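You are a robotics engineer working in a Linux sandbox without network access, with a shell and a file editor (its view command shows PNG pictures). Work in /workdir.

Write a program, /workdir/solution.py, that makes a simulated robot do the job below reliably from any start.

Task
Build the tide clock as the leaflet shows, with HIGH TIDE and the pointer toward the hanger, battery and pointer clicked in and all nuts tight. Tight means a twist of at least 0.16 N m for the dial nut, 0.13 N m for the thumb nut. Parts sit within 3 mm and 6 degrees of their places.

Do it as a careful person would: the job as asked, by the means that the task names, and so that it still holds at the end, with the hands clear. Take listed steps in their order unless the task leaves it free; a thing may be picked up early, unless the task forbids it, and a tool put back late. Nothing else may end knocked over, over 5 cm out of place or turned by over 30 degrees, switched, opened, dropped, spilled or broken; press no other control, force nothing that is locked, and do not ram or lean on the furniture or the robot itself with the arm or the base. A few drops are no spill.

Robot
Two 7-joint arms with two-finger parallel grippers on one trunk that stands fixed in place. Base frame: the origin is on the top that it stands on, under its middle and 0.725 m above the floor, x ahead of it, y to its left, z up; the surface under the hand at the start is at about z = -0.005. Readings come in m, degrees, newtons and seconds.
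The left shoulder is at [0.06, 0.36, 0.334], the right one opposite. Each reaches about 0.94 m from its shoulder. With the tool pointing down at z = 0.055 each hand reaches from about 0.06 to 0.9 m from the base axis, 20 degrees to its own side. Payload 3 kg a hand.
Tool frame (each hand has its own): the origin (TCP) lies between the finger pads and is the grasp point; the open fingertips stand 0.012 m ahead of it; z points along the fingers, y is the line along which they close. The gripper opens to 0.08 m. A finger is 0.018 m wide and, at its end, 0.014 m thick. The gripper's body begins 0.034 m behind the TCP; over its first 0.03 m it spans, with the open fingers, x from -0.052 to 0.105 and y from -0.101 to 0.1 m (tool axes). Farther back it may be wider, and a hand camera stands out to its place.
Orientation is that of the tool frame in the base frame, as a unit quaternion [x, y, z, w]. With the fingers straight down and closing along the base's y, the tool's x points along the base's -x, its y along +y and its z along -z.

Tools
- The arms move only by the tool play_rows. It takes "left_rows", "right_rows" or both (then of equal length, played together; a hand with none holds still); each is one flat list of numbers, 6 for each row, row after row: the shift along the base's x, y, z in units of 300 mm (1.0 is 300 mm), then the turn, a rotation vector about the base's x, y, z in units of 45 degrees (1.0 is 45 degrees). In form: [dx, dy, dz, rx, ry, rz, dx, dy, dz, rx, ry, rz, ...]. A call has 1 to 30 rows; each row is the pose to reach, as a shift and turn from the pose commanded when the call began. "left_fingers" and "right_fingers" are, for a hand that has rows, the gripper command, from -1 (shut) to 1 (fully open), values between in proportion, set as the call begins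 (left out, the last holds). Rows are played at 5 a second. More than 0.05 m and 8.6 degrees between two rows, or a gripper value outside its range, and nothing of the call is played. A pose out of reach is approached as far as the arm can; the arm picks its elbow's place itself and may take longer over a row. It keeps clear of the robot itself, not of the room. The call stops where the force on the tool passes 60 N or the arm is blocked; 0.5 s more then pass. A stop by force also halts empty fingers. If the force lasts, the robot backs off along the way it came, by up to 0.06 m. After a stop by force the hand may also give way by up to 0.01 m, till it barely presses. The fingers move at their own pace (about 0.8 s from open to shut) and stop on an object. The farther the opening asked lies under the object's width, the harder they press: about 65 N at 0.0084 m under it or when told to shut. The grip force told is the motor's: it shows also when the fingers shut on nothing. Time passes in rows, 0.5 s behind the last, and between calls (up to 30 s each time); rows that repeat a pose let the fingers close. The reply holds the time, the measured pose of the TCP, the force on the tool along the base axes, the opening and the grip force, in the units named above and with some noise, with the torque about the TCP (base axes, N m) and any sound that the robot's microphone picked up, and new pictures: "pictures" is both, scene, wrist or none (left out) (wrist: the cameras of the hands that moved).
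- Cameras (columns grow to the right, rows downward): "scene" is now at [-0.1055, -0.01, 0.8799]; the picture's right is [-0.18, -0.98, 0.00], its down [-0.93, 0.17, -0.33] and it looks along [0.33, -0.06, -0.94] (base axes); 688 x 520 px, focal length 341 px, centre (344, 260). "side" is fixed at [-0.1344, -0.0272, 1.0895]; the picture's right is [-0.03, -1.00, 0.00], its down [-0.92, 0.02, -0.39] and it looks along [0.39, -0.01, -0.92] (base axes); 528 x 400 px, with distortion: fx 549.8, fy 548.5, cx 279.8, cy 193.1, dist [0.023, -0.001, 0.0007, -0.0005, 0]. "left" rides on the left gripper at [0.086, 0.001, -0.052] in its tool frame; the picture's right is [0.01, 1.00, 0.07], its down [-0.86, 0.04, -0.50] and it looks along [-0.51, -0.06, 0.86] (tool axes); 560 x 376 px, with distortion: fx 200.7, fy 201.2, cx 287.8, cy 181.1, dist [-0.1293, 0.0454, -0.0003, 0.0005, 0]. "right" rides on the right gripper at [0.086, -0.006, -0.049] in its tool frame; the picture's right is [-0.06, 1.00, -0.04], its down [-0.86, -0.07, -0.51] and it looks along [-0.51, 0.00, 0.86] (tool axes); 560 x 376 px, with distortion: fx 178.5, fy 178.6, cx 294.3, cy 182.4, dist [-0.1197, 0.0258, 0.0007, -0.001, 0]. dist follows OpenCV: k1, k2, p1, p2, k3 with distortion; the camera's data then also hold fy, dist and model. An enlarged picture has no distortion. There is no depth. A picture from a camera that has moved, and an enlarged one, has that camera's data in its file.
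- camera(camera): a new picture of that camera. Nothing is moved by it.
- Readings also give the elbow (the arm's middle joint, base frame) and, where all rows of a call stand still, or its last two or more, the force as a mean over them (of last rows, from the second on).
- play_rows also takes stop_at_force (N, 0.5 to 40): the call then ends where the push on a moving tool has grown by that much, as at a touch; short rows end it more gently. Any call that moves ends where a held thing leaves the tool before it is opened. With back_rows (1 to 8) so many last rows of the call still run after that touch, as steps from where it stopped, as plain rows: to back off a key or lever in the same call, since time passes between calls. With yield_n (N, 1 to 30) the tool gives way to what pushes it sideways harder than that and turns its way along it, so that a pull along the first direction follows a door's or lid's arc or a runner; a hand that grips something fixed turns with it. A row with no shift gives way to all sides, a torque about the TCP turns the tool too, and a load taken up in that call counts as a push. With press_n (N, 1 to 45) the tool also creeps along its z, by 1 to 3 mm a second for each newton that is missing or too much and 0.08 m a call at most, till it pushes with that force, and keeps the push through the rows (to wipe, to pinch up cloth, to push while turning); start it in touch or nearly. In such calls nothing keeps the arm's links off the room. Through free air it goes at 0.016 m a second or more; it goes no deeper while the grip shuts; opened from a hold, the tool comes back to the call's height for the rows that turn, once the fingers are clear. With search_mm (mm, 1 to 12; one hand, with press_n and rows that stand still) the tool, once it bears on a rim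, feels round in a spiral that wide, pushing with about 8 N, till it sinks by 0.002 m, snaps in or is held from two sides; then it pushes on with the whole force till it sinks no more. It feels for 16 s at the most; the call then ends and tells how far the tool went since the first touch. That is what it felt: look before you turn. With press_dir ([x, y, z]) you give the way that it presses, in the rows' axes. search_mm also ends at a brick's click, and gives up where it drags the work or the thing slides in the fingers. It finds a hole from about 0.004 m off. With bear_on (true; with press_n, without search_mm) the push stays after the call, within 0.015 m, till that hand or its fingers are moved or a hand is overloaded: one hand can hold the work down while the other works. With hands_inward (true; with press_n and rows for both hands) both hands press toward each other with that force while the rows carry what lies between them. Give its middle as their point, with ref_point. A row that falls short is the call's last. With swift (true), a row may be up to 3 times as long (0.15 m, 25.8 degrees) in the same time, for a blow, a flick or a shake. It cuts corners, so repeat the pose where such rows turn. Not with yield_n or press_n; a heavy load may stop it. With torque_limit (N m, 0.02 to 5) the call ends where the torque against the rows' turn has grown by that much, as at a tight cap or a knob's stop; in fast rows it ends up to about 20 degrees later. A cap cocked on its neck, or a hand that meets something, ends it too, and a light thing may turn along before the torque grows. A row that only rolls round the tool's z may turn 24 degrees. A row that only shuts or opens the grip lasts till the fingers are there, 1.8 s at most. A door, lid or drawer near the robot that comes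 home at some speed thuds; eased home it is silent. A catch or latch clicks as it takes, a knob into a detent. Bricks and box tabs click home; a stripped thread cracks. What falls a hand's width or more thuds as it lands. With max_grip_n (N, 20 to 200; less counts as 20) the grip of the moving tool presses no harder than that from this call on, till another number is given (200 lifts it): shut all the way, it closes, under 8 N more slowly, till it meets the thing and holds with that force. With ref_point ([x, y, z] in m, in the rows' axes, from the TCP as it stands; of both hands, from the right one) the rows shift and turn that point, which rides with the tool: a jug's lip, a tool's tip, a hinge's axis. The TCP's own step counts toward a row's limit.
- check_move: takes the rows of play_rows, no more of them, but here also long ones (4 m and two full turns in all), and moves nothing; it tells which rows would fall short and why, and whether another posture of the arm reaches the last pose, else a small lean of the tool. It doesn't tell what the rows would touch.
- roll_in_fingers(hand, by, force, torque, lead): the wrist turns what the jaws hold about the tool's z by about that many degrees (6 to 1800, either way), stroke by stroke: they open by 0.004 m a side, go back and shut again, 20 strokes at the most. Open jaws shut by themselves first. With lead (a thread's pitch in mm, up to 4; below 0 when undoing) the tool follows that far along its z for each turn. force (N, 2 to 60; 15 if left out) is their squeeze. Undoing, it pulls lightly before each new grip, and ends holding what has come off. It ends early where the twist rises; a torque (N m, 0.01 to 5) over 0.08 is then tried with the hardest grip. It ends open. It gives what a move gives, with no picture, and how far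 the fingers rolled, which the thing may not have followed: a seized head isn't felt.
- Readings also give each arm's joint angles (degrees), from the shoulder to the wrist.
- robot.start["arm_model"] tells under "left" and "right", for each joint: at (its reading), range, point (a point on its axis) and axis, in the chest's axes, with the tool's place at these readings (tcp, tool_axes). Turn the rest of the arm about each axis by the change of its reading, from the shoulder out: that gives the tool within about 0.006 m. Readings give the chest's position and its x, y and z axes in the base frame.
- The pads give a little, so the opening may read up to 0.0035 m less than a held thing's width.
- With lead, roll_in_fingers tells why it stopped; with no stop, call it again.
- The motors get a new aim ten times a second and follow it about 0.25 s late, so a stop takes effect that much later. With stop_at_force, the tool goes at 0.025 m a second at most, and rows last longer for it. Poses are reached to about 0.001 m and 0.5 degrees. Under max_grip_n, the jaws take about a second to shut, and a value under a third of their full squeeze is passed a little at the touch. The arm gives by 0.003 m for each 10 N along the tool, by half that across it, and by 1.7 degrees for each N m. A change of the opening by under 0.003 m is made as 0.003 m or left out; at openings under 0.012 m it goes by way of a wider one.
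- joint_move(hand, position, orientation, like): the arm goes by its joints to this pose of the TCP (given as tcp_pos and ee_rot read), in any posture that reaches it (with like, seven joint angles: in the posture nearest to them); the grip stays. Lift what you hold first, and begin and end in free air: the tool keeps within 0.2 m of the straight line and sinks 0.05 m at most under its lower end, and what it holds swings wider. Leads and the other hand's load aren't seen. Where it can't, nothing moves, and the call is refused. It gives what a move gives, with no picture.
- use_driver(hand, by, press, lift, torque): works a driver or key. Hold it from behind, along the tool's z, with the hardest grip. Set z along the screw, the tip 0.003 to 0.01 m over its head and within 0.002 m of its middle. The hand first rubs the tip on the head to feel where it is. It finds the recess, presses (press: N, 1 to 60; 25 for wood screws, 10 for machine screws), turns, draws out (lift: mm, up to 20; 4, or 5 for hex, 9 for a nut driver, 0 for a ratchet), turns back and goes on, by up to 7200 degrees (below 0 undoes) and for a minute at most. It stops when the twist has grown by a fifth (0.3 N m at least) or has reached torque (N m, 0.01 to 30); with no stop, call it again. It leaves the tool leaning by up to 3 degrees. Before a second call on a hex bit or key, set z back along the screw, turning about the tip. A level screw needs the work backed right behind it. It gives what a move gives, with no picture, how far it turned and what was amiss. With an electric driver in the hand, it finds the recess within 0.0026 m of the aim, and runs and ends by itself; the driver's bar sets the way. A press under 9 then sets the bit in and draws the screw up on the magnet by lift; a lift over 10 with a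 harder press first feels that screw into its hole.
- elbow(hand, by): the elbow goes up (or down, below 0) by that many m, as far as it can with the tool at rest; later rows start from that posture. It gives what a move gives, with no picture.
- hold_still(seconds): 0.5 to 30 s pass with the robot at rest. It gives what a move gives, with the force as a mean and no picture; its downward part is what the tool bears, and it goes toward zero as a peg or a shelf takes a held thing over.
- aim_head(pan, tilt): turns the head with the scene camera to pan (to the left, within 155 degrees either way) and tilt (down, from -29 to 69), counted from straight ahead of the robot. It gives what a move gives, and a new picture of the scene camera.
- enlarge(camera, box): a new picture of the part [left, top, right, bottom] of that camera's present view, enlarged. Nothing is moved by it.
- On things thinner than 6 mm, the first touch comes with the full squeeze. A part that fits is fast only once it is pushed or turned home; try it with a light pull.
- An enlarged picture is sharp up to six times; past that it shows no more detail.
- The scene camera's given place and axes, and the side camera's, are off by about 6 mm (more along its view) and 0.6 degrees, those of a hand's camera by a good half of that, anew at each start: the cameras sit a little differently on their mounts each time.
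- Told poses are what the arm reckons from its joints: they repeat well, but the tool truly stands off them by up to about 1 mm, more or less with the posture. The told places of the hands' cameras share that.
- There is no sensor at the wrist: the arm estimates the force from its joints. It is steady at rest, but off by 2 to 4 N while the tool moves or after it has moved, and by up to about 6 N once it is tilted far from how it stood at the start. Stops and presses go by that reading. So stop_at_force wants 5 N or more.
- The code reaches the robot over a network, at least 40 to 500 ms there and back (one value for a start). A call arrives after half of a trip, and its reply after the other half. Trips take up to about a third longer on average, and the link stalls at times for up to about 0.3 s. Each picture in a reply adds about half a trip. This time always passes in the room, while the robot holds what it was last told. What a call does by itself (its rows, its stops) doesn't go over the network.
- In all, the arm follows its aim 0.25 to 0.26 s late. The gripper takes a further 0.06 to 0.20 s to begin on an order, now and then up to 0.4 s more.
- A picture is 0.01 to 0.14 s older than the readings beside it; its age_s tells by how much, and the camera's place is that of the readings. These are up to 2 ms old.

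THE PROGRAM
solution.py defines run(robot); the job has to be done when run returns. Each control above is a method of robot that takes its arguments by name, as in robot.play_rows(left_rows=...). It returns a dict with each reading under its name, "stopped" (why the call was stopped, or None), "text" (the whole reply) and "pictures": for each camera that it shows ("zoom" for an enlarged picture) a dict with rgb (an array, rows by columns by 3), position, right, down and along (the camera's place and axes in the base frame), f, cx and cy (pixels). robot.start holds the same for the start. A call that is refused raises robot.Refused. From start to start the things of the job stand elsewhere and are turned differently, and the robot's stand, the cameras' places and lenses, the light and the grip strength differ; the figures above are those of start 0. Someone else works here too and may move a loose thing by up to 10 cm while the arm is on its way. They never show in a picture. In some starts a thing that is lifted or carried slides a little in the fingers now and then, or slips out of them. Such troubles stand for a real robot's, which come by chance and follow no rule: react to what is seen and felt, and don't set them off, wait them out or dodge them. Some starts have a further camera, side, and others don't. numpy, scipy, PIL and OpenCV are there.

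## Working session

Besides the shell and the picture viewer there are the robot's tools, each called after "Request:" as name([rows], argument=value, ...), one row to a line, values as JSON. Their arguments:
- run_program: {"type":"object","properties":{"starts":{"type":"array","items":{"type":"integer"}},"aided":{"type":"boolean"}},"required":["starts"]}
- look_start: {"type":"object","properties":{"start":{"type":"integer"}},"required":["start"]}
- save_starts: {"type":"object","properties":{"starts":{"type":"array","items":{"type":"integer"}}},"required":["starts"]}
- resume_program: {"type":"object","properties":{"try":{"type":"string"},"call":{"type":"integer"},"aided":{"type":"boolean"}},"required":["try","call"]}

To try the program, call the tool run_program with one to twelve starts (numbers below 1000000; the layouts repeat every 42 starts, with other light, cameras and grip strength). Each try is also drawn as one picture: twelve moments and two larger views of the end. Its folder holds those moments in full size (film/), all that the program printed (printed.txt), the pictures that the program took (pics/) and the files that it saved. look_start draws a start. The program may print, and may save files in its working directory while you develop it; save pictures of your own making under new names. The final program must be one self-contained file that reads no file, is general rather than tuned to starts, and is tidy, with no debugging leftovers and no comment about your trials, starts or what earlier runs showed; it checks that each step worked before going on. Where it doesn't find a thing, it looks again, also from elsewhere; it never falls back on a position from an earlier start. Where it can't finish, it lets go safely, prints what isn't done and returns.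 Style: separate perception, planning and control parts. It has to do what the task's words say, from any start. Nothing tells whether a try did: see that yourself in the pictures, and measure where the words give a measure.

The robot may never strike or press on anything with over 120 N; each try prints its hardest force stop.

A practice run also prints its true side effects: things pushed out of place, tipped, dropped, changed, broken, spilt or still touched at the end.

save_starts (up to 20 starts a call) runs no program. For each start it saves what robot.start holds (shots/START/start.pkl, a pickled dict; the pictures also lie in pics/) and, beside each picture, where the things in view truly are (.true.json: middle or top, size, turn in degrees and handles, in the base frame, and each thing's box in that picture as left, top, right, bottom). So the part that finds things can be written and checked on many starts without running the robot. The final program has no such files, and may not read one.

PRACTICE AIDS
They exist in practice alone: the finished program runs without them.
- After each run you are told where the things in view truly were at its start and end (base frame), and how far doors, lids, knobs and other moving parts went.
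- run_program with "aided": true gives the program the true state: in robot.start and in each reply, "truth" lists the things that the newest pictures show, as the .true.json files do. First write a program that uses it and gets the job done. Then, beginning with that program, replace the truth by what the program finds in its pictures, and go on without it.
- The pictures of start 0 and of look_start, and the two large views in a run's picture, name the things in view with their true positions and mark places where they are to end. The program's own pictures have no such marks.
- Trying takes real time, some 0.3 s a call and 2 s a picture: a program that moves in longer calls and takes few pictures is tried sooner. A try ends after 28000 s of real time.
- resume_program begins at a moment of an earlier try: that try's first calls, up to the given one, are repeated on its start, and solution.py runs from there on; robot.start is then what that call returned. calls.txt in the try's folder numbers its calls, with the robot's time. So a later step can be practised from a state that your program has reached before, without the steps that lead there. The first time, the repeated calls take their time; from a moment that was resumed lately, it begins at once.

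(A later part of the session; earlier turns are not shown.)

Request:
run_program(starts=[2], aided=true)

```text
start 2: the program ran to its end; ended at 5 s after 15 calls; force stops 0; side effects: none; picture: runs/005_start2/film.png
truly, at the start (base frame, m): wooden clock case middle [0.404, -0.071, 0.024], turned -134.0 degrees; clock movement middle [0.309, 0.097, 0.016], turned -59.0 degrees; tide dial middle [0.352, 0.239, -0.002], turned -94.0 degrees; porthole ring middle [0.431, -0.289, 0.001], turned 33.0 degrees; clock battery middle [0.165, 0.15, -0.001], turned -54.0 degrees; dial nut middle [0.309, -0.362, -0.004], turned -18.0 degrees; clock pointer middle [0.255, -0.187, -0.002], turned -139.0 degrees; thumb nut middle [0.249, 0.019, -0.002], turned -95.0 degrees; thumb nut middle [0.208, -0.102, -0.002], turned -155.0 degrees; leaflet middle [0.643, 0.037, 0.13], turned -82.0 degrees
truly, at the end (base frame, m): wooden clock case middle [0.404, -0.071, 0.024], turned -134.0 degrees; clock movement middle [0.309, 0.097, 0.016], turned -59.0 degrees; tide dial middle [0.352, 0.239, -0.002], turned -94.0 degrees; porthole ring middle [0.431, -0.289, 0.001], turned 33.0 degrees; clock battery middle [0.165, 0.15, -0.001], turned -54.0 degrees; dial nut middle [0.309, -0.362, -0.004], turned -18.0 degrees; clock pointer middle [0.255, -0.187, -0.002], turned -139.0 degrees; thumb nut middle [0.249, 0.019, -0.002], turned -95.0 degrees; thumb nut middle [0.208, -0.102, -0.002], turned -155.0 degrees
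ase {'position': array([-0.0954, -0.0037,  0.887 ]), 'right': array([-0.0573, -0.9984,  0.    ]), 'down': array([-0.8961,  0.0514, -0.4408]), 'along': array([ 0.4401, -0.0253, -0.8976]), 'f': 2034.5, 'cx': 266.0, 'cy': 409.5, 'age_s': 0.114, 'rgb': (520, 688, 3)}
clock movement {'position': array([-0.0954, -0.0037,  0.887 ]), 'right': array([-0.0573, -0.9984,  0.    ]), 'down': array([-0.8961,  0.0514, -0.4409]), 'along': array([ 0.4401, -0.0253, -0.8976]), 'f': 2034.5, 'cx': 610.5, 'cy': 208.0, 'age_s': 0.094, 'rgb': (520, 688, 3)}
tide dial {'position': array([-0.0954, -0.0037,  0.887 ]), 'right': array([-0.0573, -0.9984,  0.    ]), 'down': array([-0.8961,  0.0514, -0.4409]), 'along': array([ 0.4401, -0.0253, -0.8976]), 'f': 2034.5, 'cx': 896.5, 'cy': 253.5, 'age_s': 0.118, 'rgb': (520, 688, 3)}
porthole ring {'position': array([-0.0954, -0.0037,  0.887 ]), 'right': array([-0.0573, -0.9984,  0.    ]), 'down': array([-0.8961,  0.0514, -0.4409]), 'along': array([ 0.4401, -0.0253, -0.8976]), 'f': 2034.5, 'cx': -156.5, 'cy': 455.0, 'age_s': 0.108, 'rgb': (520, 688, 3)}
clock battery {'position': array([-0.0954, -0.0037,  0.887 ]), 'right': array([-0.0573, -0.9984,  0.    ]), 'down': array([-0.8961,  0.0514, -0.4409]), 'along': array([ 0.4401, -0.0253, -0.8976]), 'f': 2034.5, 'cx': 727.5, 'cy': -110.5, 'age_s': 0.098, 'rgb': (520, 688, 3)}
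dial nut {'position': array([-0.0954, -0.0037,  0.887 ]), 'right': array([-0.0573, -0.9984,  0.    ]), 'down': array([-0.8961,  0.0514, -0.4409]), 'along': array([ 0.4401, -0.0253, -0.8976]), 'f': 2034.5, 'cx': -345.0, 'cy': 240.5, 'age_s': 0.112, 'rgb': (520, 688, 3)}
clock pointer {'position': array([-0.0954, -0.0037,  0.887 ]), 'right': array([-0.0573, -0.9984,  0.    ]), 'down': array([-0.8961,  0.0514, -0.4409]), 'along': array([ 0.4401, -0.0253, -0.8976]), 'f': 2034.5, 'cx': -0.5, 'cy': 117.0, 'age_s': 0.112, 'rgb': (520, 688, 3)}
thumb nut {'position': array([-0.0954, -0.0037,  0.887 ]), 'right': array([-0.0573, -0.9984,  0.    ]), 'down': array([-0.8961,  0.0514, -0.4409]), 'along': array([ 0.4401, -0.0253, -0.8976]), 'f': 2034.5, 'cx': 435.0, 'cy': 84.5, 'age_s': 0.092, 'rgb': (520, 688, 3)}
thumb nut {'position': array([-0.0954, -0.0037,  0.887 ]), 'right': array([-0.0573, -0.9984,  0.    ]), 'down': array([-0.8961,  0.0514, -0.4409]), 'along': array([ 0.4401, -0.0253, -0.8976]), 'f': 2034.5, 'cx': 168.5, 'cy': 13.0, 'age_s': 0.115, 'rgb': (520, 688, 3)}
3.62 times; it has an f, cx and cy of its own (520, 688, 3)
```

```bash
cd /workdir; ls runs/005_start2 runs/005_start2/*/; cat runs/005_start2/calls.txt; grep -A3 -i "times" runs/005_start2/printed.txt
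```

```text
runs/005_start2:
calls.txt
film
film.png
pics
printed.txt
solution.py

runs/005_start2/film/:
00_0s.png
01_0s.png
02_0s.png
03_4s.png
04_4s.png
05_4s.png
06_4s.png
07_4s.png
08_4s.png
09_5s.png
10_5s.png
11_5s.png

runs/005_start2/pics/:
000_left.json
000_left.png
000_right.json
000_right.png
000_scene.json
000_scene.png
000_side.json
000_side.png
001_scene.json
001_scene.png
002_zoom.json
002_zoom.png
003_zoom.json
003_zoom.png
004_zoom.json
004_zoom.png
005_zoom.json
005_zoom.png
006_zoom.json
006_zoom.png
007_zoom.json
007_zoom.png
008_zoom.json
008_zoom.png
009_zoom.json
009_zoom.png
010_zoom.json
010_zoom.png
011_zoom.json
011_zoom.png
012_zoom.json
012_zoom.png
013_zoom.json
013_zoom.png
014_zoom.json
014_zoom.png
015_zoom.json
015_zoom.png
1 3.8 s play_rows
2 3.9 s enlarge
3 3.9 s enlarge
4 4.0 s enlarge
5 4.1 s enlarge
6 4.2 s enlarge
7 4.3 s enlarge
8 4.4 s enlarge
9 4.5 s enlarge
10 4.6 s enlarge
11 4.6 s enlarge
12 4.7 s enlarge
13 4.8 s enlarge
14 4.9 s enlarge
15 5.0 s enlarge
3.62 times; it has an f, cx and cy of its own (520, 688, 3)
```

View /workdir/runs/005_start2/film.png

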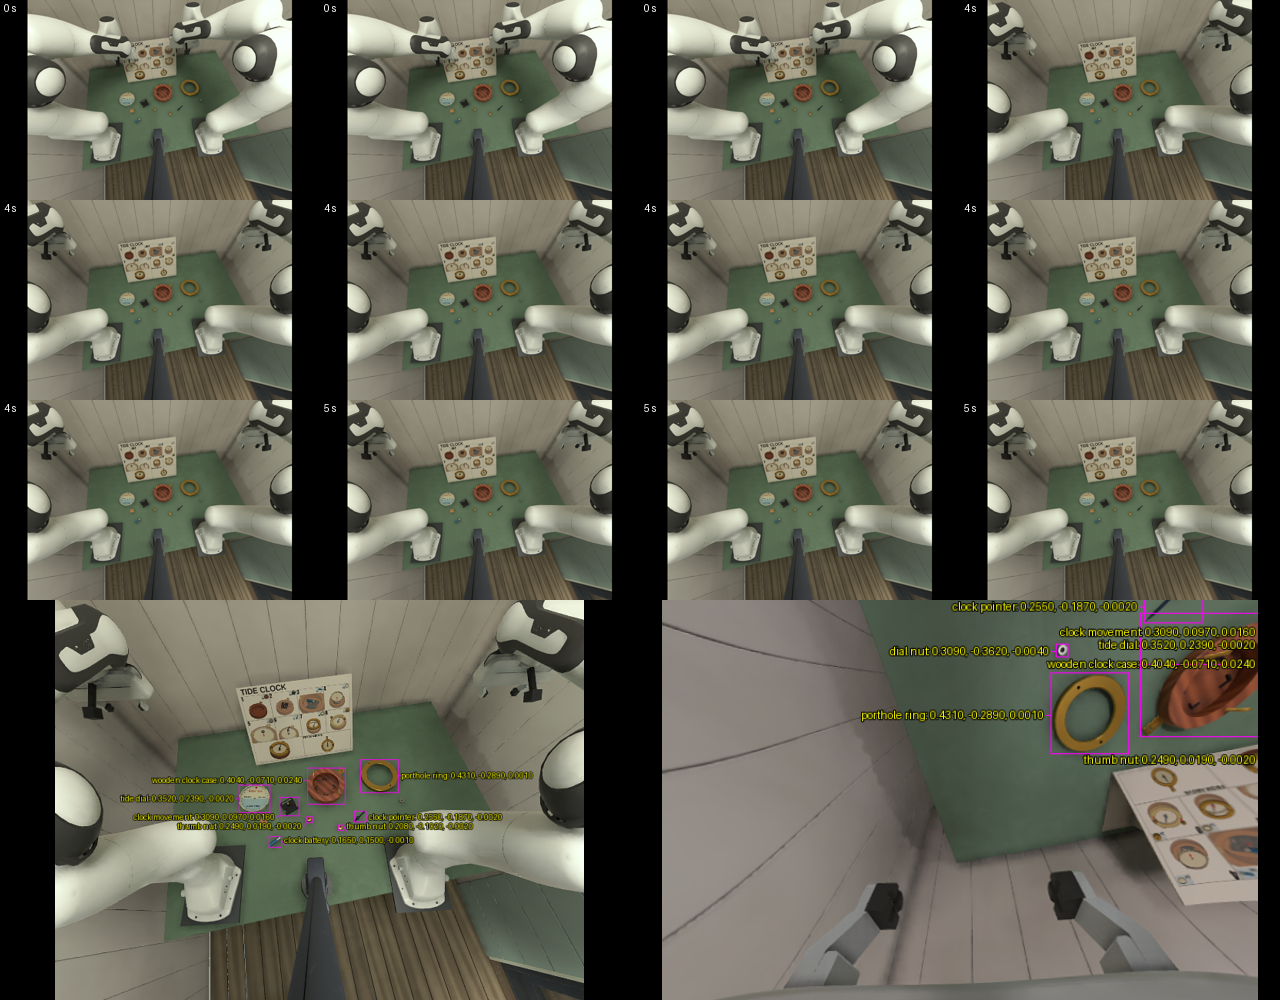

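```bash
cd /workdir; cat > mont.py <<'E'
import sys
from PIL import Image, ImageDraw
def mont(files,out,cols=3,scale=1.0,crop=None):
    ims=[Image.open(f).convert('RGB') for f in files]
    if crop: ims=[i.crop(crop) for i in ims]
    ims=[i.resize((int(i.width*scale),int(i.height*scale)),Image.LANCZOS) for i in ims]
    w=max(i.width for i in ims);h=max(i.height for i in ims)
    rows=(len(ims)+cols-1)//cols
    M=Image.new('RGB',(w*cols,h*rows))
    for k,i in enumerate(ims):
        ImageDraw.Draw(i).text((3,3),'/'.join(files[k].split('/')[-3:]),fill=(255,255,0))
        M.paste(i,((k%cols)*w,(k//cols)*h))
    M.save(out)
if __name__=='__main__':
    mont(sys.argv[4:],sys.argv[1],int(sys.argv[2]),float(sys.argv[3]))
E
cd runs/005_start2/pics; python3 ../../../mont.py /tmp/m1.png 2 1 012_zoom.png 014_zoom.png 013_zoom.png 015_zoom.png; python3 ../../../mont.py /tmp/m2.png 3 0.8 00[2-9]_zoom.png 010_zoom.png
```

```text
(no output)
```

View /tmp/m1.png

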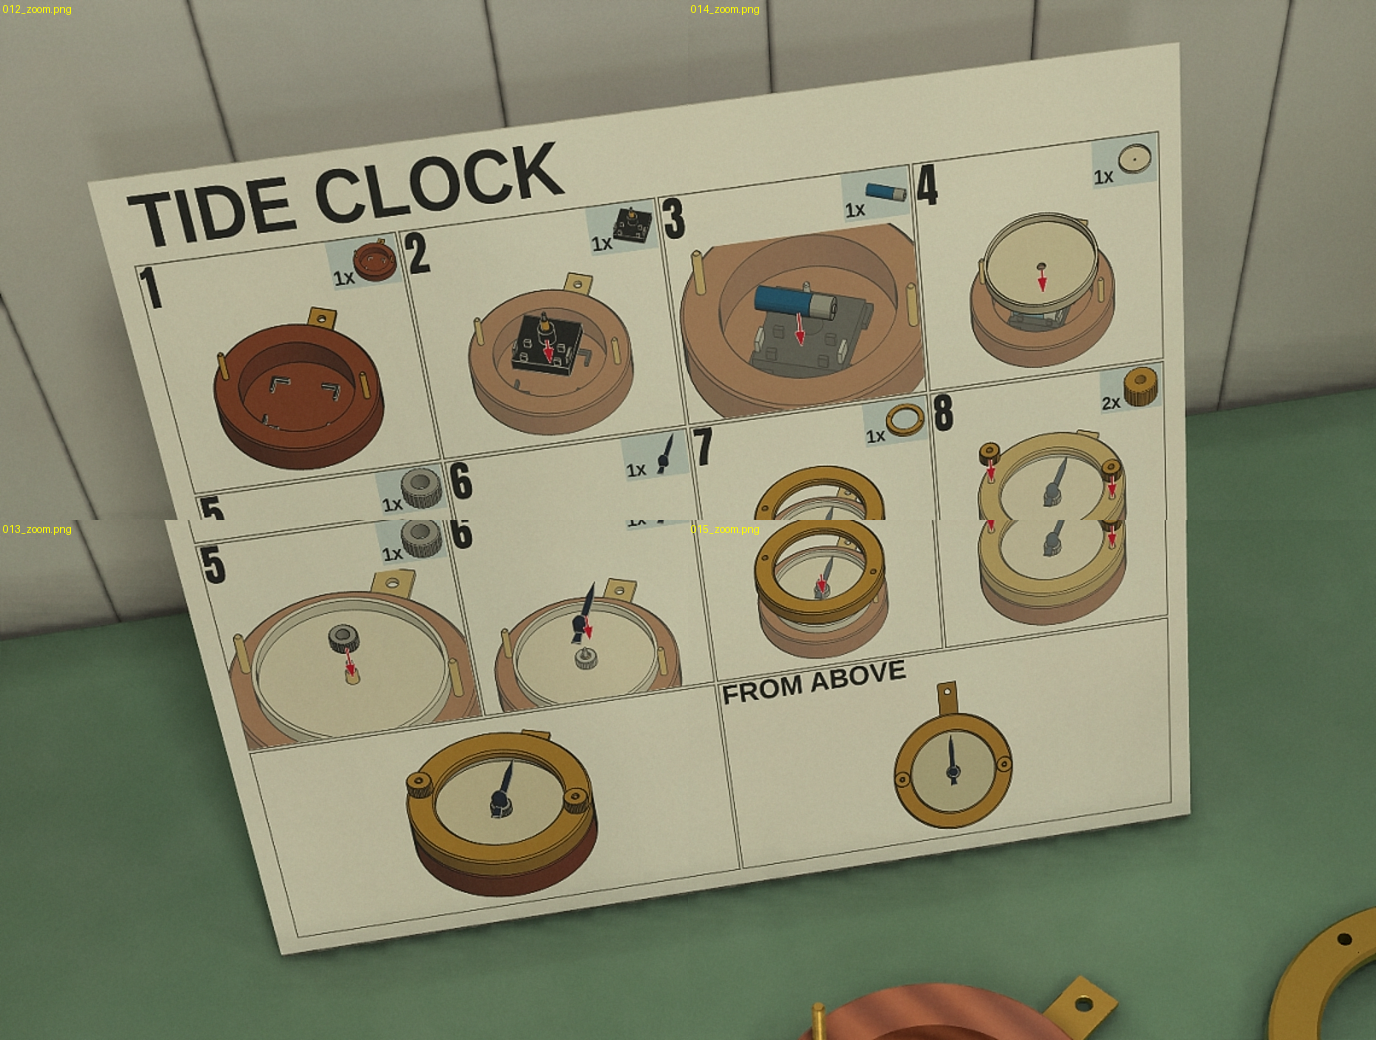

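View /tmp/m2.png

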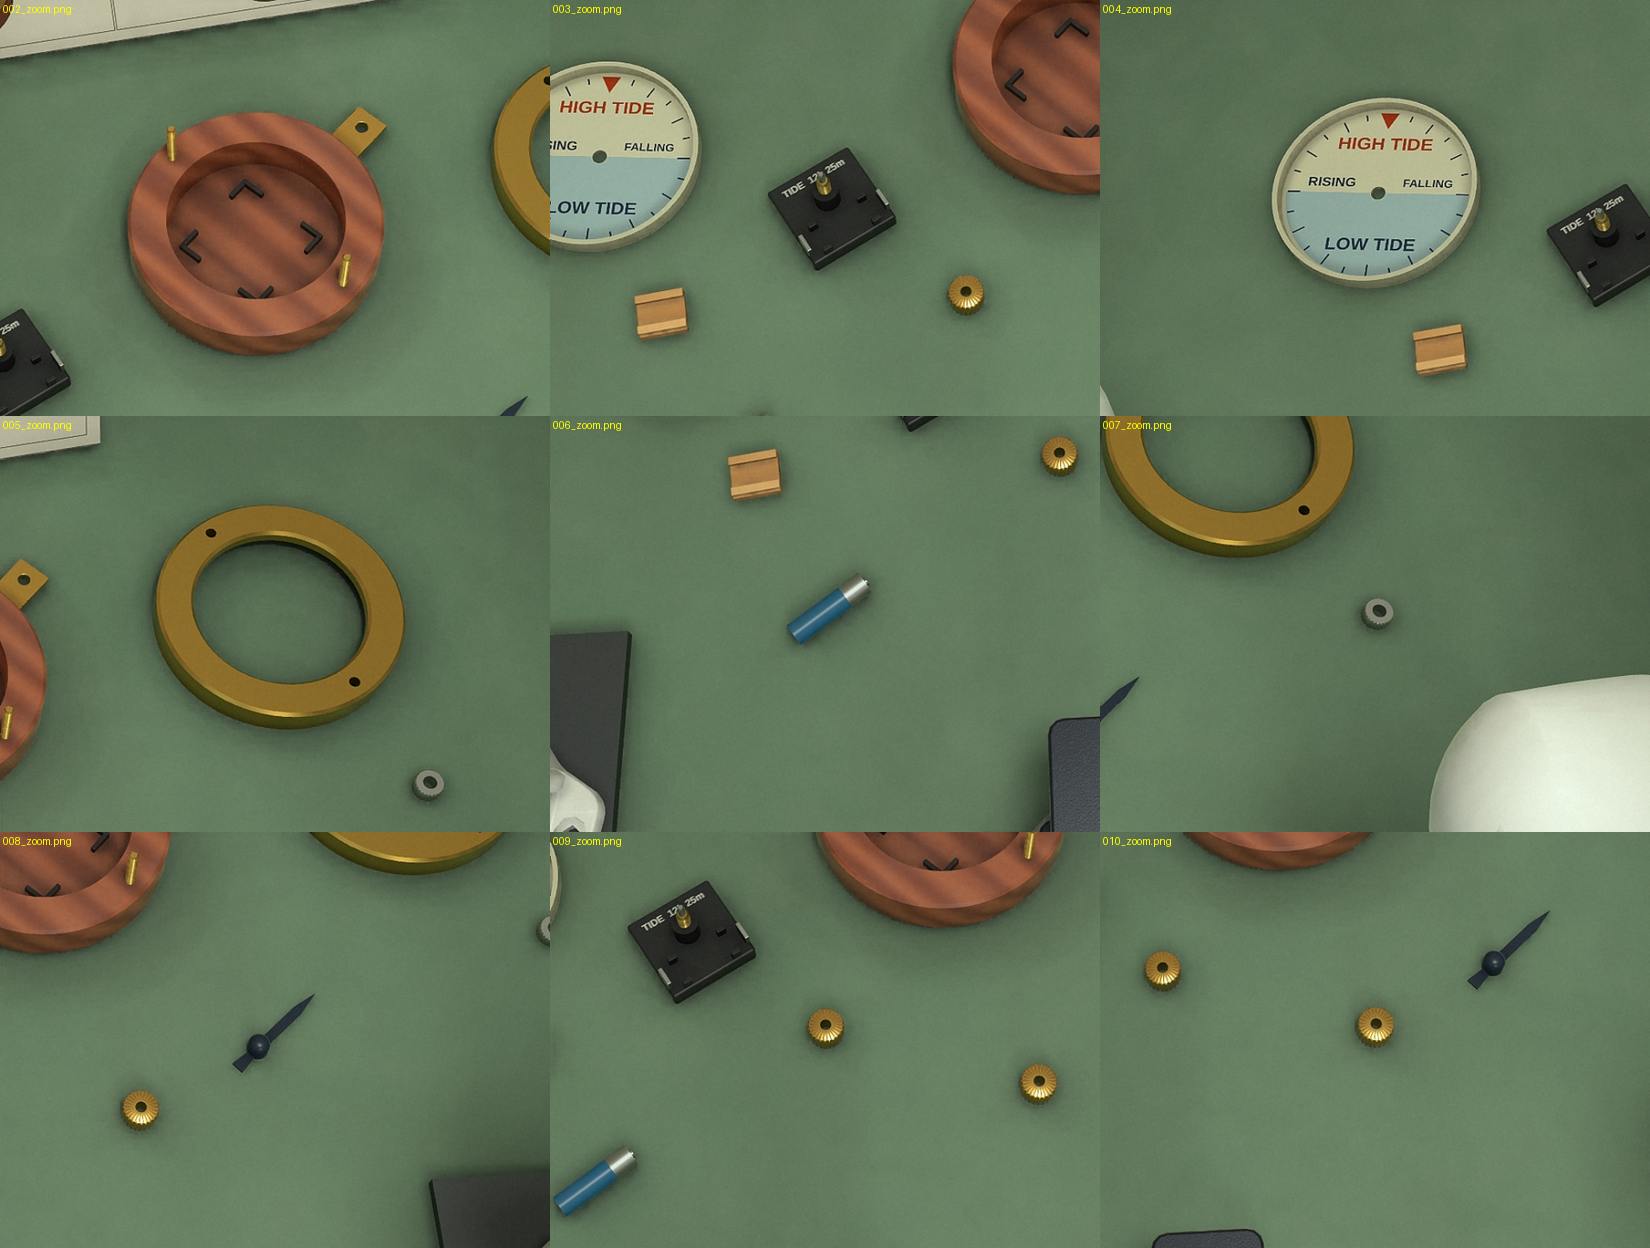

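```bash
cd /workdir; cat > tools_list.py <<'E'
import json,glob,pickle,sys
import numpy as np
def truth(s):
    th={}
    for f in sorted(glob.glob(f'shots/{s}/pics/*.true.json')):
        for t in json.load(open(f))['things']:
            th[(t['name'],tuple(t['centre']))]=t
    return list(th.values())
if __name__=='__main__':
  for s in range(42):
    T=truth(s)
    st=pickle.load(open(f'shots/{s}/start.pkl','rb'))
    g=lambda n:[t for t in T if n in t['name']]
    c=g('case')[0]; z=c['foot_top_z'][0]
    f=lambda n:' '.join('(%.2f %.2f%s)'%(*t['centre'][:2],'' if abs(t['foot_top_z'][0]-z)<0.0026 else ' ^%d y%d'%(round(1000*(t['foot_top_z'][0]-z)),t['yaw']))+('T%d'%t['tilt'] if t['tilt'] and n!='batt' else '') for t in g(n))
    print(s,len(st['pictures']),'z%.3f D%.3f y%d'%(z,c['size'][0],c['yaw']),'C',f('case'),'M',f('move'),'B',f('batt'),'D',f('tide dial'),'n',f('dial nut'),'P',f('pointer'),'R',f('ring'),'T',f('thumb'),'L',f('leaf'), [t['name'] for t in T if not any(k in t['name'] for k in['case','move','batt','dial','point','ring','thumb','leaf'])] or '')
E
python3 tools_list.py; python3 mont.py /tmp/m1.png 4 0.75 shots/{1,3,4,5,6,7,8,9,10,11,12,13}/pics/000_side.png
```

```text
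0 4 z-0.005 D0.148 y-89 C (0.24 -0.03) M (0.08 0.23) B (0.23 0.28 ^5 y-98) D (0.29 -0.37) n  P (0.16 -0.18) R (0.40 0.29) T (0.12 0.00) (0.07 -0.21) L (0.53 -0.03) 
1 4 z-0.010 D0.169 y-65 C (0.34 -0.11) M (0.11 -0.05) B (0.26 -0.46) D (0.47 -0.29) n (0.16 -0.25) P (0.09 0.15) R (0.26 0.06) T (0.14 -0.13) (0.19 -0.19) L (0.54 0.05) 
2 4 z-0.008 D0.156 y-134 C (0.40 -0.07) M (0.31 0.10) B (0.17 0.15) D (0.35 0.24) n (0.31 -0.36) P (0.26 -0.19) R (0.43 -0.29) T (0.25 0.02) (0.21 -0.10) L (0.64 0.04) 
3 4 z-0.007 D0.167 y-7 C (0.39 0.03) M (0.10 0.19) B (0.27 0.24) D (0.39 0.29) n (0.16 -0.26) P (0.33 -0.38) R (0.39 -0.20) T (0.22 -0.03) (0.23 0.12) L (0.64 0.00) 
4 4 z-0.006 D0.173 y89 C (0.40 0.08) M (0.04 0.11) B (0.24 -0.03) D (0.37 0.31) n (0.25 -0.29) P (0.21 0.26) R (0.53 -0.29) T (0.34 -0.05) (0.16 0.04) L (0.61 0.21) 
5 4 z-0.007 D0.153 y71 C (0.21 0.04) M (0.16 0.17) B (0.46 -0.08) D (0.42 0.26) n (0.21 -0.28) P (0.27 0.32 ^6 y2) R (0.41 -0.21) T (0.40 0.09) (0.35 0.01) L (0.64 -0.02) 
6 4 z-0.008 D0.160 y-89 C (0.36 0.11) M (0.22 0.44) B (0.35 0.30) D (0.46 0.29) n (0.18 -0.19) P (0.22 -0.00) R (0.36 -0.15) T (0.50 -0.01) (0.48 0.03) L (0.67 0.08) 
7 4 z-0.008 D0.172 y-17 C (0.23 0.10) M (0.38 0.12) B (0.35 0.28) D (0.52 0.28) n (0.42 0.02) P (0.19 -0.19) R (0.41 -0.15) T (0.38 -0.26) (0.49 -0.00) L (0.68 -0.00) 
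8 4 z-0.002 D0.151 y-71 C (0.37 0.14) M (0.17 0.09) B (0.43 -0.29) D (0.43 0.38) n (0.24 -0.03) P (0.23 0.31 ^6 y5) R (0.44 -0.09) T (0.16 -0.01) (0.29 -0.15) L (0.64 0.13) 
9 4 z-0.002 D0.160 y-82 C (0.38 0.10) M (0.20 -0.11) B (0.14 0.21) D (0.44 -0.13) n (0.17 0.20) P (0.15 0.01) R (0.31 0.37) T (0.22 0.08) (0.20 -0.22) L (0.62 0.14) 
10 4 z-0.004 D0.167 y148 C (0.30 -0.15) M (0.14 0.17) B (0.25 0.07) D (0.41 -0.43) n (0.49 -0.12) P (0.47 -0.18) R (0.40 0.06) T (0.17 -0.36) (0.32 -0.32) L (0.64 -0.07) 
11 4 z-0.010 D0.172 y91 C (0.38 -0.01) M (0.18 0.13) B (0.26 -0.22) D (0.39 -0.23) n (0.36 -0.51) P (0.35 0.18) R (0.49 0.25) T (0.27 -0.39) (0.53 -0.36) L (0.65 -0.09) 
12 4 z-0.006 D0.159 y-123 C (0.40 0.07) M (0.21 -0.09) B (0.20 0.20 ^-3 y-103) D (0.45 -0.33) n (0.18 -0.22) P (0.26 -0.40) R (0.41 0.32) T (0.46 -0.15) (0.28 -0.26) L (0.65 0.01) 
13 4 z-0.004 D0.154 y-158 C (0.40 0.04) M (0.24 -0.16) B (0.28 0.20 ^3 y-87) D (0.41 0.23) n (0.15 -0.27) P (0.23 -0.30) R (0.41 -0.29) T (0.43 -0.10) (0.28 -0.24) L (0.63 0.00) 
14 4 z-0.004 D0.151 y-82 C (0.39 0.03) M (0.17 0.17) B (0.25 0.29 ^4 y-88) D (0.43 0.29) n (0.09 -0.15) P (0.25 -0.25) R (0.40 -0.21) T (0.21 -0.04) (0.23 0.03) L (0.62 0.01) 
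15 4 z-0.003 D0.169 y-63 C (0.35 -0.01) M (0.22 0.08) B (0.20 -0.06) D (0.34 0.21) n (0.23 -0.41) P (0.23 0.21) R (0.45 -0.27) T (0.14 -0.13) (0.30 -0.23) L (0.60 0.04) 
16 4 z-0.007 D0.168 y103 C (0.38 0.00) M (0.09 0.12) B (0.16 0.15) D (0.37 0.23) n (0.22 -0.12) P (0.28 -0.44) R (0.40 -0.26) T (0.30 -0.17) (0.44 -0.11) L (0.63 0.03) 
17 4 z-0.004 D0.150 y102 C (0.32 0.00) M (0.11 0.03) B (0.20 0.18 ^4 y-76) D (0.31 0.22) n (0.33 -0.22) P (0.38 -0.14) R (0.50 -0.34) T (0.28 -0.18) (0.28 -0.14) L (0.62 0.01) 
18 4 z-0.003 D0.170 y-77 C (0.36 0.01) M (0.17 0.15) B (0.19 -0.23) D (0.34 0.23) n (0.22 -0.14) P (0.13 0.22) R (0.41 -0.32) T (0.33 -0.16) (0.28 -0.17) L (0.57 0.09) 
19 4 z-0.006 D0.153 y119 C (0.32 -0.10) M (0.12 0.01) B (0.07 0.09 ^3 y-53) D (0.52 -0.24) n (0.46 -0.06) P (0.38 -0.39) R (0.20 0.11) T (0.26 -0.37) (0.14 -0.13) L (0.49 0.15) 
20 4 z-0.004 D0.148 y-146 C (0.41 0.00) M (0.36 0.20) B (0.27 0.24 ^5 y-86) D (0.40 0.31) n (0.37 -0.18) P (0.21 -0.10) R (0.36 -0.33) T (0.27 -0.20) (0.29 -0.13) L (0.66 -0.04) 
21 4 z-0.007 D0.169 y-161 C (0.41 0.15) M (0.21 0.43) B (0.36 0.34 ^-3 y-75) D (0.16 0.14) n (0.21 0.02) P (0.22 -0.12) R (0.41 -0.06) T (0.08 -0.00) (0.26 -0.04) L (0.63 0.11) 
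22 4 z-0.001 D0.163 y101 C (0.29 -0.12) M (0.12 0.01) B (0.24 0.05) D (0.41 0.11) n (0.22 -0.21) P (0.45 -0.22) R (0.36 -0.40) T (0.31 -0.29) L (0.62 -0.18) 
23 4 z-0.005 D0.160 y-97 C (0.41 -0.17) M (0.23 0.16) B (0.20 0.05) D (0.15 -0.11) n (0.24 -0.57) P (0.19 -0.26) R (0.40 -0.43) T (0.21 -0.49) (0.26 -0.29) L (0.65 -0.21) 
24 4 z-0.009 D0.159 y168 C (0.25 -0.04) M (0.46 -0.01) B (0.31 0.26) D (0.47 0.23) n (0.39 -0.13) P (0.30 -0.25) R (0.36 -0.41) T (0.37 -0.25) (0.15 -0.15) L (0.63 -0.12) 
25 4 z-0.006 D0.169 y91 C (0.26 0.03) M (0.37 0.18) B (0.25 -0.16) D (0.50 0.29) n (0.19 -0.09) P (0.25 0.23) R (0.44 -0.22) T (0.27 -0.34) (0.36 -0.40) L (0.66 -0.00) 
26 4 z-0.003 D0.157 y-33 C (0.32 -0.10) M (0.09 -0.11) B (0.13 0.01 ^-3 y-21) D (0.51 -0.24) n (0.68 -0.32) P (0.52 -0.42) R (0.18 0.08) T (0.21 -0.19) (0.47 -0.45) L (0.47 0.14) 
27 4 z-0.006 D0.150 y-124 C (0.40 0.10) M (0.30 0.39) B (0.31 -0.18) D (0.48 0.28) n (0.36 0.36) P (0.36 0.44 ^6 y163) R (0.15 0.14) T (0.31 -0.11) (0.39 -0.01) L (0.66 0.12) 
28 4 z-0.008 D0.155 y66 C (0.35 0.03) M (0.10 -0.01) B (0.15 -0.24) D (0.41 -0.28) n (0.24 -0.21) P (0.23 0.24 ^6 y0) R (0.33 0.31) T (0.18 -0.31) (0.24 -0.10) L (0.62 0.01) 
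29 4 z-0.006 D0.153 y-10 C (0.16 0.12) M (0.35 0.16) B (0.24 0.29 ^5 y-93) D (0.37 0.38) n (0.11 -0.12) P (0.18 -0.26) R (0.36 -0.33) T (0.31 -0.18) (0.31 -0.01) L (0.58 0.10) 
30 4 z-0.001 D0.171 y-77 C (0.34 -0.06) M (0.20 0.04) B (0.16 0.14) D (0.40 0.17) n (0.24 -0.38) P (0.27 -0.46) R (0.36 -0.29) T (0.26 -0.24) (0.47 -0.16) L (0.63 -0.05) 
31 4 z-0.008 D0.165 y97 C (0.36 -0.08) M (0.10 -0.02) B (0.38 -0.23) D (0.41 0.16) n (0.16 -0.48) P (0.24 0.09) R (0.31 -0.37) T (0.16 -0.12) (0.21 -0.28) L (0.59 -0.16) 
32 4 z-0.006 D0.162 y9 C (0.39 -0.20) M (0.36 0.04) B (0.22 -0.12) D (0.43 0.18) n  P (0.28 0.04) R (0.47 -0.44) T (0.26 -0.41) (0.26 -0.28) L (0.63 -0.06) 
33 4 z-0.001 D0.149 y84 C (0.36 0.01) M (0.21 0.05) B (0.38 -0.15) D (0.43 0.21) n (0.38 -0.39) P (0.25 0.21 ^6 y-171) R (0.54 -0.33) T (0.32 -0.38) (0.27 -0.09) L (0.66 -0.00) 
34 4 z-0.003 D0.164 y-92 C (0.32 -0.03) M (0.11 -0.13) B (0.18 0.12) D (0.27 0.21) n (0.52 -0.28) P (0.22 -0.27) R (0.27 -0.52) T (0.34 -0.21) (0.14 -0.03) L (0.55 0.11) 
35 4 z-0.001 D0.159 y-75 C (0.33 0.07) M (0.48 0.38) B (0.24 0.28 ^-3 y-93) D (0.41 -0.14) n (0.09 -0.21) P (0.17 -0.25) R (0.44 0.25) T (0.30 -0.30) (0.50 0.08) L (0.67 0.03) 
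36 4 z-0.008 D0.168 y163 C (0.37 0.02) M (0.19 0.03) B (0.17 0.26) D (0.34 0.28) n (0.15 -0.08) P (0.18 -0.25) R (0.51 -0.33) T (0.22 -0.19) (0.40 -0.14) L (0.60 0.09) 
37 4 z-0.005 D0.163 y179 C (0.39 -0.06) M (0.19 0.07) B (0.23 0.18 ^-3 y-77) D (0.47 0.24) n (0.21 -0.40) P (0.28 -0.48) R (0.30 -0.23) T (0.12 -0.05) (0.09 -0.21) L (0.63 -0.08) 
38 4 z-0.003 D0.160 y-90 C (0.38 -0.00) M (0.18 0.18) B (0.30 -0.29) D (0.34 0.26) n (0.19 -0.06) P (0.22 0.26) R (0.57 -0.24) T (0.44 -0.38) (0.29 -0.17) L (0.63 0.09) 
39 4 z-0.004 D0.164 y-56 C (0.27 -0.05) M (0.10 0.18) B (0.13 -0.26) D (0.36 0.21) n (0.30 0.10) P (0.20 0.15) R (0.41 -0.27) T (0.21 -0.31) (0.29 -0.20) L (0.60 -0.01) 
40 4 z-0.008 D0.157 y-92 C (0.38 0.04) M (0.39 0.28) B (0.30 0.27) D (0.52 0.29) n (0.15 -0.15) P (-0.00 -0.11) R (0.34 -0.35) T (0.27 -0.08) (0.34 -0.09) L (0.62 -0.03) 
41 4 z-0.005 D0.158 y-107 C (0.38 0.07) M (0.14 0.06) B (0.28 0.25 ^-3 y-84) D (0.38 0.26) n (0.12 -0.01) P (0.25 -0.24) R (0.40 -0.16) T (0.24 -0.16) (0.17 -0.08) L (0.61 0.06) 
```

View /tmp/m1.png

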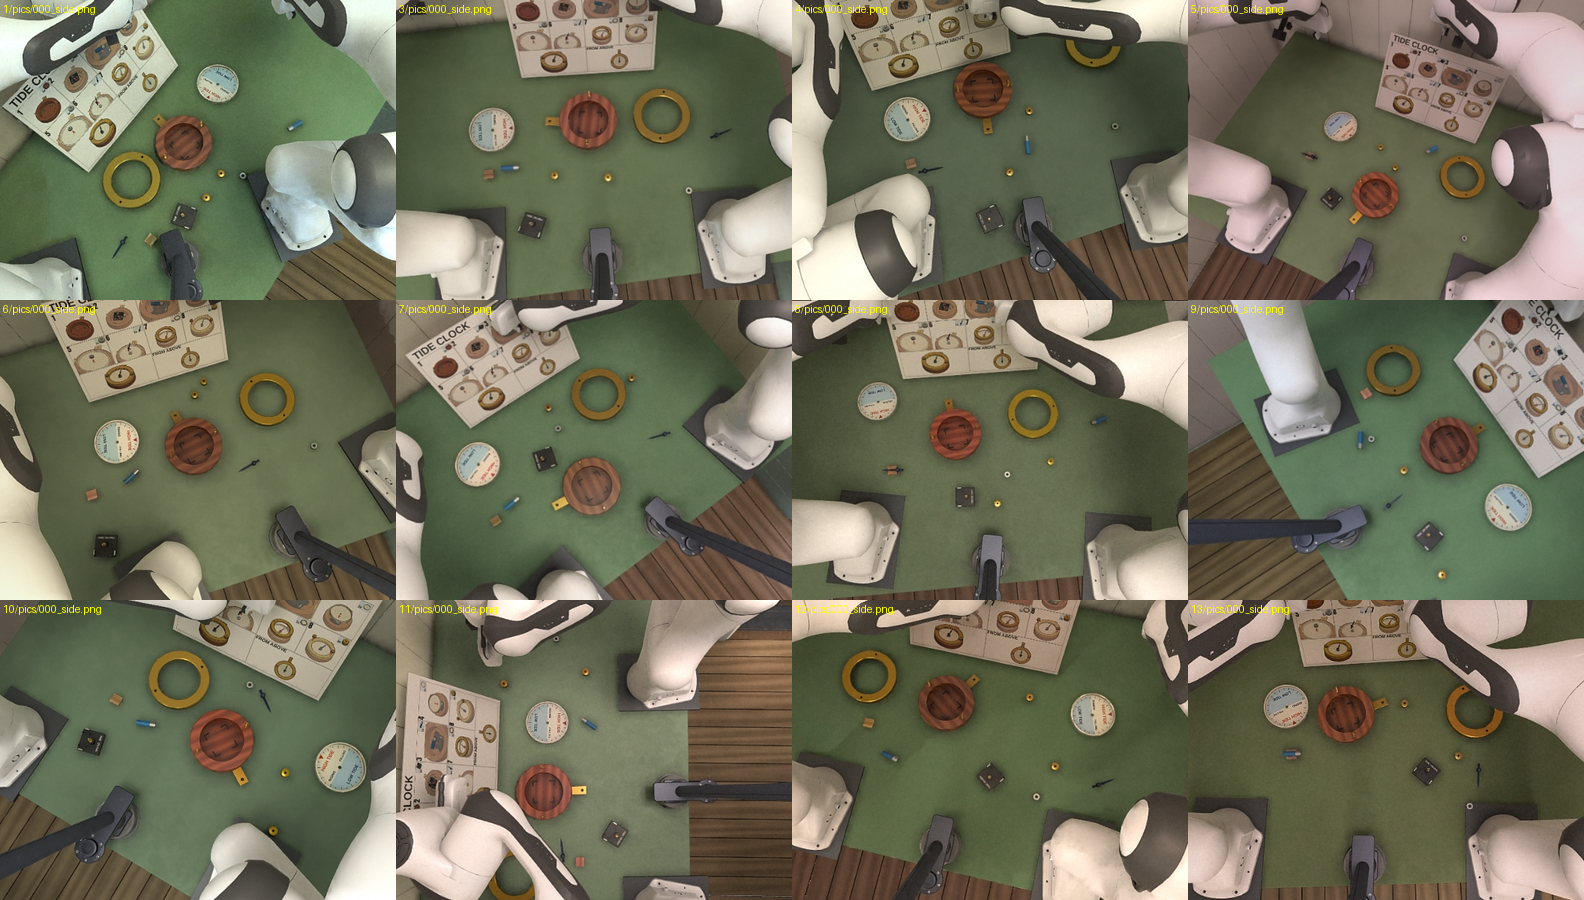

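```bash
cd /workdir; mkdir -p dev; cat > dev/base.py <<'E'
import numpy as np, math, time, os, pickle
from scipy.spatial.transform import Rotation as Rot
def down(yaw):
    # tool pointing down, its x axis at heading yaw (deg)
    c,s=math.cos(math.radians(yaw)),math.sin(math.radians(yaw))
    return np.array([[c,s,0],[s,-c,0],[0,0,-1.0]])
def proj(p,pic):
    d=np.atleast_2d(p)-pic['position']
    x=d@pic['right']/(d@pic['along']); y=d@pic['down']/(d@pic['along'])
    if 'dist' in pic:
        k1,k2,p1,p2,k3=pic['dist']; r=x*x+y*y; g=1+k1*r+k2*r*r+k3*r**3
        x,y=x*g+2*p1*x*y+p2*(r+2*x*x), y*g+p1*(r+2*y*y)+2*p2*x*y
    return np.stack([pic['cx']+pic['f']*x,pic['cy']+pic.get('fy',pic['f'])*y],-1)
class Dev:
    def __init__(s,robot):
        s.r=robot; s.last=robot.start; s.cmd={}
        for h in('left','right'): s.sync(h)
        s.T={}
        s.note(robot.start)
    def note(s,o):
        s.last=o
        for t in o.get('truth') or []:
            if t['name']=='thumb nut': continue
            s.T[t['name']]=t
        n=[t for t in o.get('truth') or [] if t['name']=='thumb nut']
        if len(n)==2: s.T['thumb0'],s.T['thumb1']=n
        return o
    def pose(s,h): return np.array(s.last[h+'_tcp_pos']),Rot.from_quat(s.last[h+'_ee_rot']).as_matrix()
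    def sync(s,h): s.cmd[h]=s.pose(h)
    def brief(s,h,tag=''):
        o=s.last
        extra=[l for l in o['text'].split('\n') if not l.startswith(('left_','right_','chest','head','clock','left joints','right joints'))]
        print(tag,'t%.1f'%o['clock'],h,o[h+'_tcp_pos'],'F',o[h+'_ft_force'],'T',o[h+'_ft_torque'],'w',o[h+'_grip_width'],o[h+'_grasp_force'],'stop',o['stopped'],extra)
    def move(s,h,p=None,R=None,step=0.04,turn=8,hold=0,fingers=None,tag='',**kw):
        p0,R0=s.cmd[h]
        p=p0 if p is None else np.array(p,float); R=R0 if R is None else R
        rv=Rot.from_matrix(R@R0.T).as_rotvec(degrees=True)
        n=max(1,math.ceil(np.linalg.norm(p-p0)/step),math.ceil(np.linalg.norm(rv)/turn))
        if n+hold>30:
            s.move(h,(p+p0)/2,Rot.from_rotvec(rv/2,degrees=True).as_matrix()@R0,step,turn,0,fingers)
            return s.move(h,p,R,step,turn,hold,fingers,tag,**kw)
        rows=[]
        for i in list(range(1,n+1))+[n]*hold:
            rows+=[float(v) for v in list((p-p0)*i/n/0.3)+list(rv*i/n/45)]
        kw[h+'_rows']=rows
        if fingers is not None: kw[h+'_fingers']=float(np.clip(fingers/0.04-1,-1,1))
        o=s.note(s.r.play_rows(**kw))
        s.cmd[h]=(p,R)
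        if o['stopped'] or 'press_n' in kw or 'yield_n' in kw or np.linalg.norm(s.pose(h)[0]-p)>0.004: s.sync(h)
        s.brief(h,tag)
        return o
    def rel(s,h,d,**kw): return s.move(h,s.cmd[h][0]+np.array(d),**kw)
    def jm(s,h,p,R,**kw):
        o=s.note(s.r.joint_move(hand=h,position=[float(v) for v in p],orientation=[float(v) for v in Rot.from_matrix(R).as_quat()],**kw))
        s.cmd[h]=(np.array(p,float),R); s.brief(h,'jm'); return o
    def zoom(s,cam,p,rad,pic=None):
        if pic is None: pic=s.r.camera(camera=cam)['pictures'][cam]
        u,v=proj(np.array(p),pic)[0]; H,W=pic['rgb'].shape[:2]
        r=max(H/12,pic['f']*rad/((np.array(p)-pic['position'])@pic['along']))
        b=[u-r*W/H,v-r,u+r*W/H,v+r]
        b=[int(max(0,b[0])),int(max(0,b[1])),int(min(W,b[2])),int(min(H,b[3]))]
        return s.r.enlarge(camera=cam,box=b)['pictures']['zoom']
    def look(s,h,p,yaw,dist,pitch=0):
        # camera axis through p; pitch tips the tool about its y
        R=down(yaw)@Rot.from_euler('y',pitch,degrees=True).as_matrix()
        cam=np.array(p)-R@np.array([-0.51,0,0.86])*dist
        return cam-R@np.array([0.086,0,-0.05]),R
E
cat > solution.py <<'E'
import sys; sys.path.insert(0,'/workdir/dev')
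from base import *
def run(robot):
    print(os.getcwd(), [a for a in dir(robot) if not a.startswith('_')])
    d=Dev(robot); T=dict(d.T)
    d.move('left',[0.45,0.5,0.35])
    def views(h,name,rad,dist,specs):
        c=np.array(T[name]['centre'])
        for yaw,pitch in specs:
            p,R=d.look(h,c,yaw,dist,pitch)
            print(name,yaw,pitch,p)
            if p[2]<0.085: p=p+R@np.array([-0.51,0,0.86])*(0.085-p[2])/(R@np.array([-0.51,0,0.86]))[2]
            o=d.move(h,p,R,hold=1,pictures='wrist')
            d.zoom(h,c,rad,o['pictures'][h])
    d.move('right',[0.4,-0.1,0.3])
    views('right','wooden clock case',0.1,0.24,[(180,30),(180,0),(270,0),(270,-25)])
    views('right','porthole ring',0.09,0.22,[(270,30),(270,-25)])
    views('right','clock pointer',0.04,0.16,[(270,30),(270,-25),(340,-25)])
    views('right','dial nut',0.02,0.16,[(340,0),(340,-25)])
    views('right','thumb0',0.02,0.16,[(230,0),(230,-25)])
    d.move('right',[0.4,-0.3,0.3])
    views('left','tide dial',0.07,0.2,[(180,30),(150,-25)])
    views('left','clock battery',0.03,0.16,[(90,30),(90,-25)])
    views('left','clock movement',0.04,0.18,[(60,30),(60,-25),(0,-25),(-30,-25)])
E
```

```text
(no output)
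```

Request:
run_program(starts=[6], aided=true)

```text
start 6: the program ran to its end; ended at 64 s after 45 calls; force stops 0; side effects: none; picture: runs/006_start6/film.png
truly, at the start (base frame, m): wooden clock case middle [0.363, 0.109, 0.025], turned -89.0 degrees; clock movement middle [0.217, 0.443, 0.016], turned -120.0 degrees; tide dial middle [0.462, 0.293, -0.002], turned 159.0 degrees; porthole ring middle [0.365, -0.148, 0.002], turned -168.0 degrees; clock battery middle [0.352, 0.301, -0.001], turned -74.0 degrees; dial nut middle [0.181, -0.193, -0.004], turned -162.0 degrees; clock pointer middle [0.221, -0.002, -0.001], turned 1.0 degrees; thumb nut middle [0.503, -0.013, -0.001], turned -8.0 degrees; thumb nut middle [0.48, 0.031, -0.001], turned 86.0 degrees; leaflet middle [0.667, 0.083, 0.128], turned -100.0 degrees
truly, at the end (base frame, m): wooden clock case middle [0.363, 0.109, 0.025], turned -89.0 degrees; clock movement middle [0.217, 0.443, 0.016], turned -120.0 degrees; tide dial middle [0.462, 0.293, -0.002], turned 159.0 degrees; porthole ring middle [0.365, -0.148, 0.002], turned -168.0 degrees; clock battery middle [0.352, 0.301, -0.001], turned -74.0 degrees; dial nut middle [0.181, -0.193, -0.004], turned -162.0 degrees; clock pointer middle [0.221, -0.002, -0.001], turned 1.0 degrees; thumb nut middle [0.503, -0.013, -0.001], turned -8.0 degrees; thumb nut middle [0.48, 0.031, -0.001], turned 86.0 degrees
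lock pointer 340 -25 [ 0.25204144 -0.01329816  0.08025208]
 t26.6 right [0.2588, -0.0158, 0.0848] F [-0.1, 2.0, 0.4] T [0.07, -0.23, 0.01] w 0.0799 0.2 stop None []
dial nut 340 0 [ 0.17686535 -0.19149511  0.0836    ]
 t29.8 right [0.196, -0.1519, 0.0847] F [1.6, 1.3, 0.3] T [-0.03, -0.06, 0.12] w 0.0799 0.1 stop None ['right hand out of reach, approached as far as the arm can: row 4 (row 4: joint 4 at its end (1 is at the shoulder); short by 0.006 m and 1.0 degrees)']
dial nut 340 -25 [ 0.21204144 -0.20429816  0.07725208]
 t31.6 right [0.2237, -0.2073, 0.0857] F [-2.6, 2.4, -1.0] T [-0.01, -0.32, 0.04] w 0.0799 0.0 stop None []
thumb0 230 0 [ 0.50582827 -0.0096294   0.0866    ]
 t35.6 right [0.5064, -0.0091, 0.0864] F [1.5, 2.8, -0.3] T [-0.28, -0.13, -0.01] w 0.0799 0.0 stop None []
thumb0 230 -25 [ 0.48176641 -0.03830521  0.08025208]
 t37.7 right [0.4777, -0.043, 0.0856] F [-1.1, 2.3, -3.9] T [0.01, -0.27, 0.09] w 0.0799 0.0 stop None []
 t40.6 right [0.4002, -0.2991, 0.3006] F [-0.7, 0.3, -2.9] T [-0.08, -0.17, 0.15] w 0.0799 0.0 stop None []
tide dial 180 30 [0.50914359 0.293      0.1116551 ]
 t43.5 left [0.5092, 0.2929, 0.1113] F [-0.8, -0.7, -0.5] T [0.09, 0.11, -0.23] w 0.0799 0.2 stop None []
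tide dial 150 -25 [0.40479006 0.32603018 0.10180766]
 t46.8 left [0.4044, 0.3258, 0.1015] F [1.8, -1.3, -1.9] T [-0.08, 0.28, -0.09] w 0.0799 0.1 stop None []
clock battery 90 30 [0.352      0.25338949 0.07266383]
 t50.6 left [0.352, 0.2536, 0.0846] F [-0.5, -0.9, -1.2] T [0.24, 0.16, 0.17] w 0.0799 0.0 stop None []
clock battery 90 -25 [0.352      0.33403361 0.08025208]
 t53.3 left [0.3522, 0.3408, 0.0848] F [-0.1, -2.2, -0.2] T [0.21, -0.17, -0.13] w 0.0799 0.1 stop None []
clock movement 60 30 [0.19331147 0.40197027 0.10965946]
 t54.7 left [0.3272, 0.3506, 0.0892] F [0.4, -0.8, -1.7] T [0.06, 0.04, -0.11] w 0.0799 0.0 stop None ['left hand out of reach, approached as far as the arm can: row 2 (row 2: joint 4 at its end (1 is at the shoulder); short by 0.016 m and 6.0 degrees)']
clock movement 60 -25 [0.24177349 0.48590894 0.10852987]
 t57.3 left [0.2412, 0.4856, 0.1078] F [-0.5, -2.9, 0.5] T [0.53, -0.29, -0.06] w 0.0799 0.1 stop None []
clock movement 0 -25 [0.26654698 0.443      0.10852987]
 t60.1 left [0.2667, 0.4432, 0.1082] F [-0.1, -0.6, -1.6] T [0.11, 0.1, -0.01] w 0.0799 0.1 stop None []
clock movement -30 -25 [0.25990894 0.41822651 0.10852987]
 t64.1 left [0.2604, 0.4182, 0.1084] F [0.4, -1.0, -0.4] T [0.28, 0.15, -0.06] w 0.0799 0.0 stop None []
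```

```bash
cd /workdir/runs/006_start6; head -3 printed.txt | cut -c1-600; cd pics; Z=($(ls *zoom.png)); echo ${Z[@]}; python3 /workdir/mont.py /tmp/m1.png 3 1 ${Z[@]:0:9}; python3 /workdir/mont.py /tmp/m2.png 3 1 ${Z[@]:9:12}
```

```text
/workdir/runs/006_start6 ['Refused', 'start']
 t0.8 left [0.4503, 0.5, 0.35] F [-1.8, -1.5, -1.6] T [0.41, -0.06, 0.02] w 0.0799 0.3 stop None []
 t2.7 right [0.3996, -0.1005, 0.2994] F [1.2, 2.6, -0.3] T [-0.29, 0.02, 0.03] w 0.0799 0.1 stop None []
004_zoom.png 007_zoom.png 010_zoom.png 012_zoom.png 014_zoom.png 017_zoom.png 019_zoom.png 022_zoom.png 024_zoom.png 027_zoom.png 029_zoom.png 032_zoom.png 034_zoom.png 038_zoom.png 040_zoom.png 043_zoom.png 045_zoom.png 047_zoom.png 050_zoom.png 052_zoom.png 055_zoom.png
```

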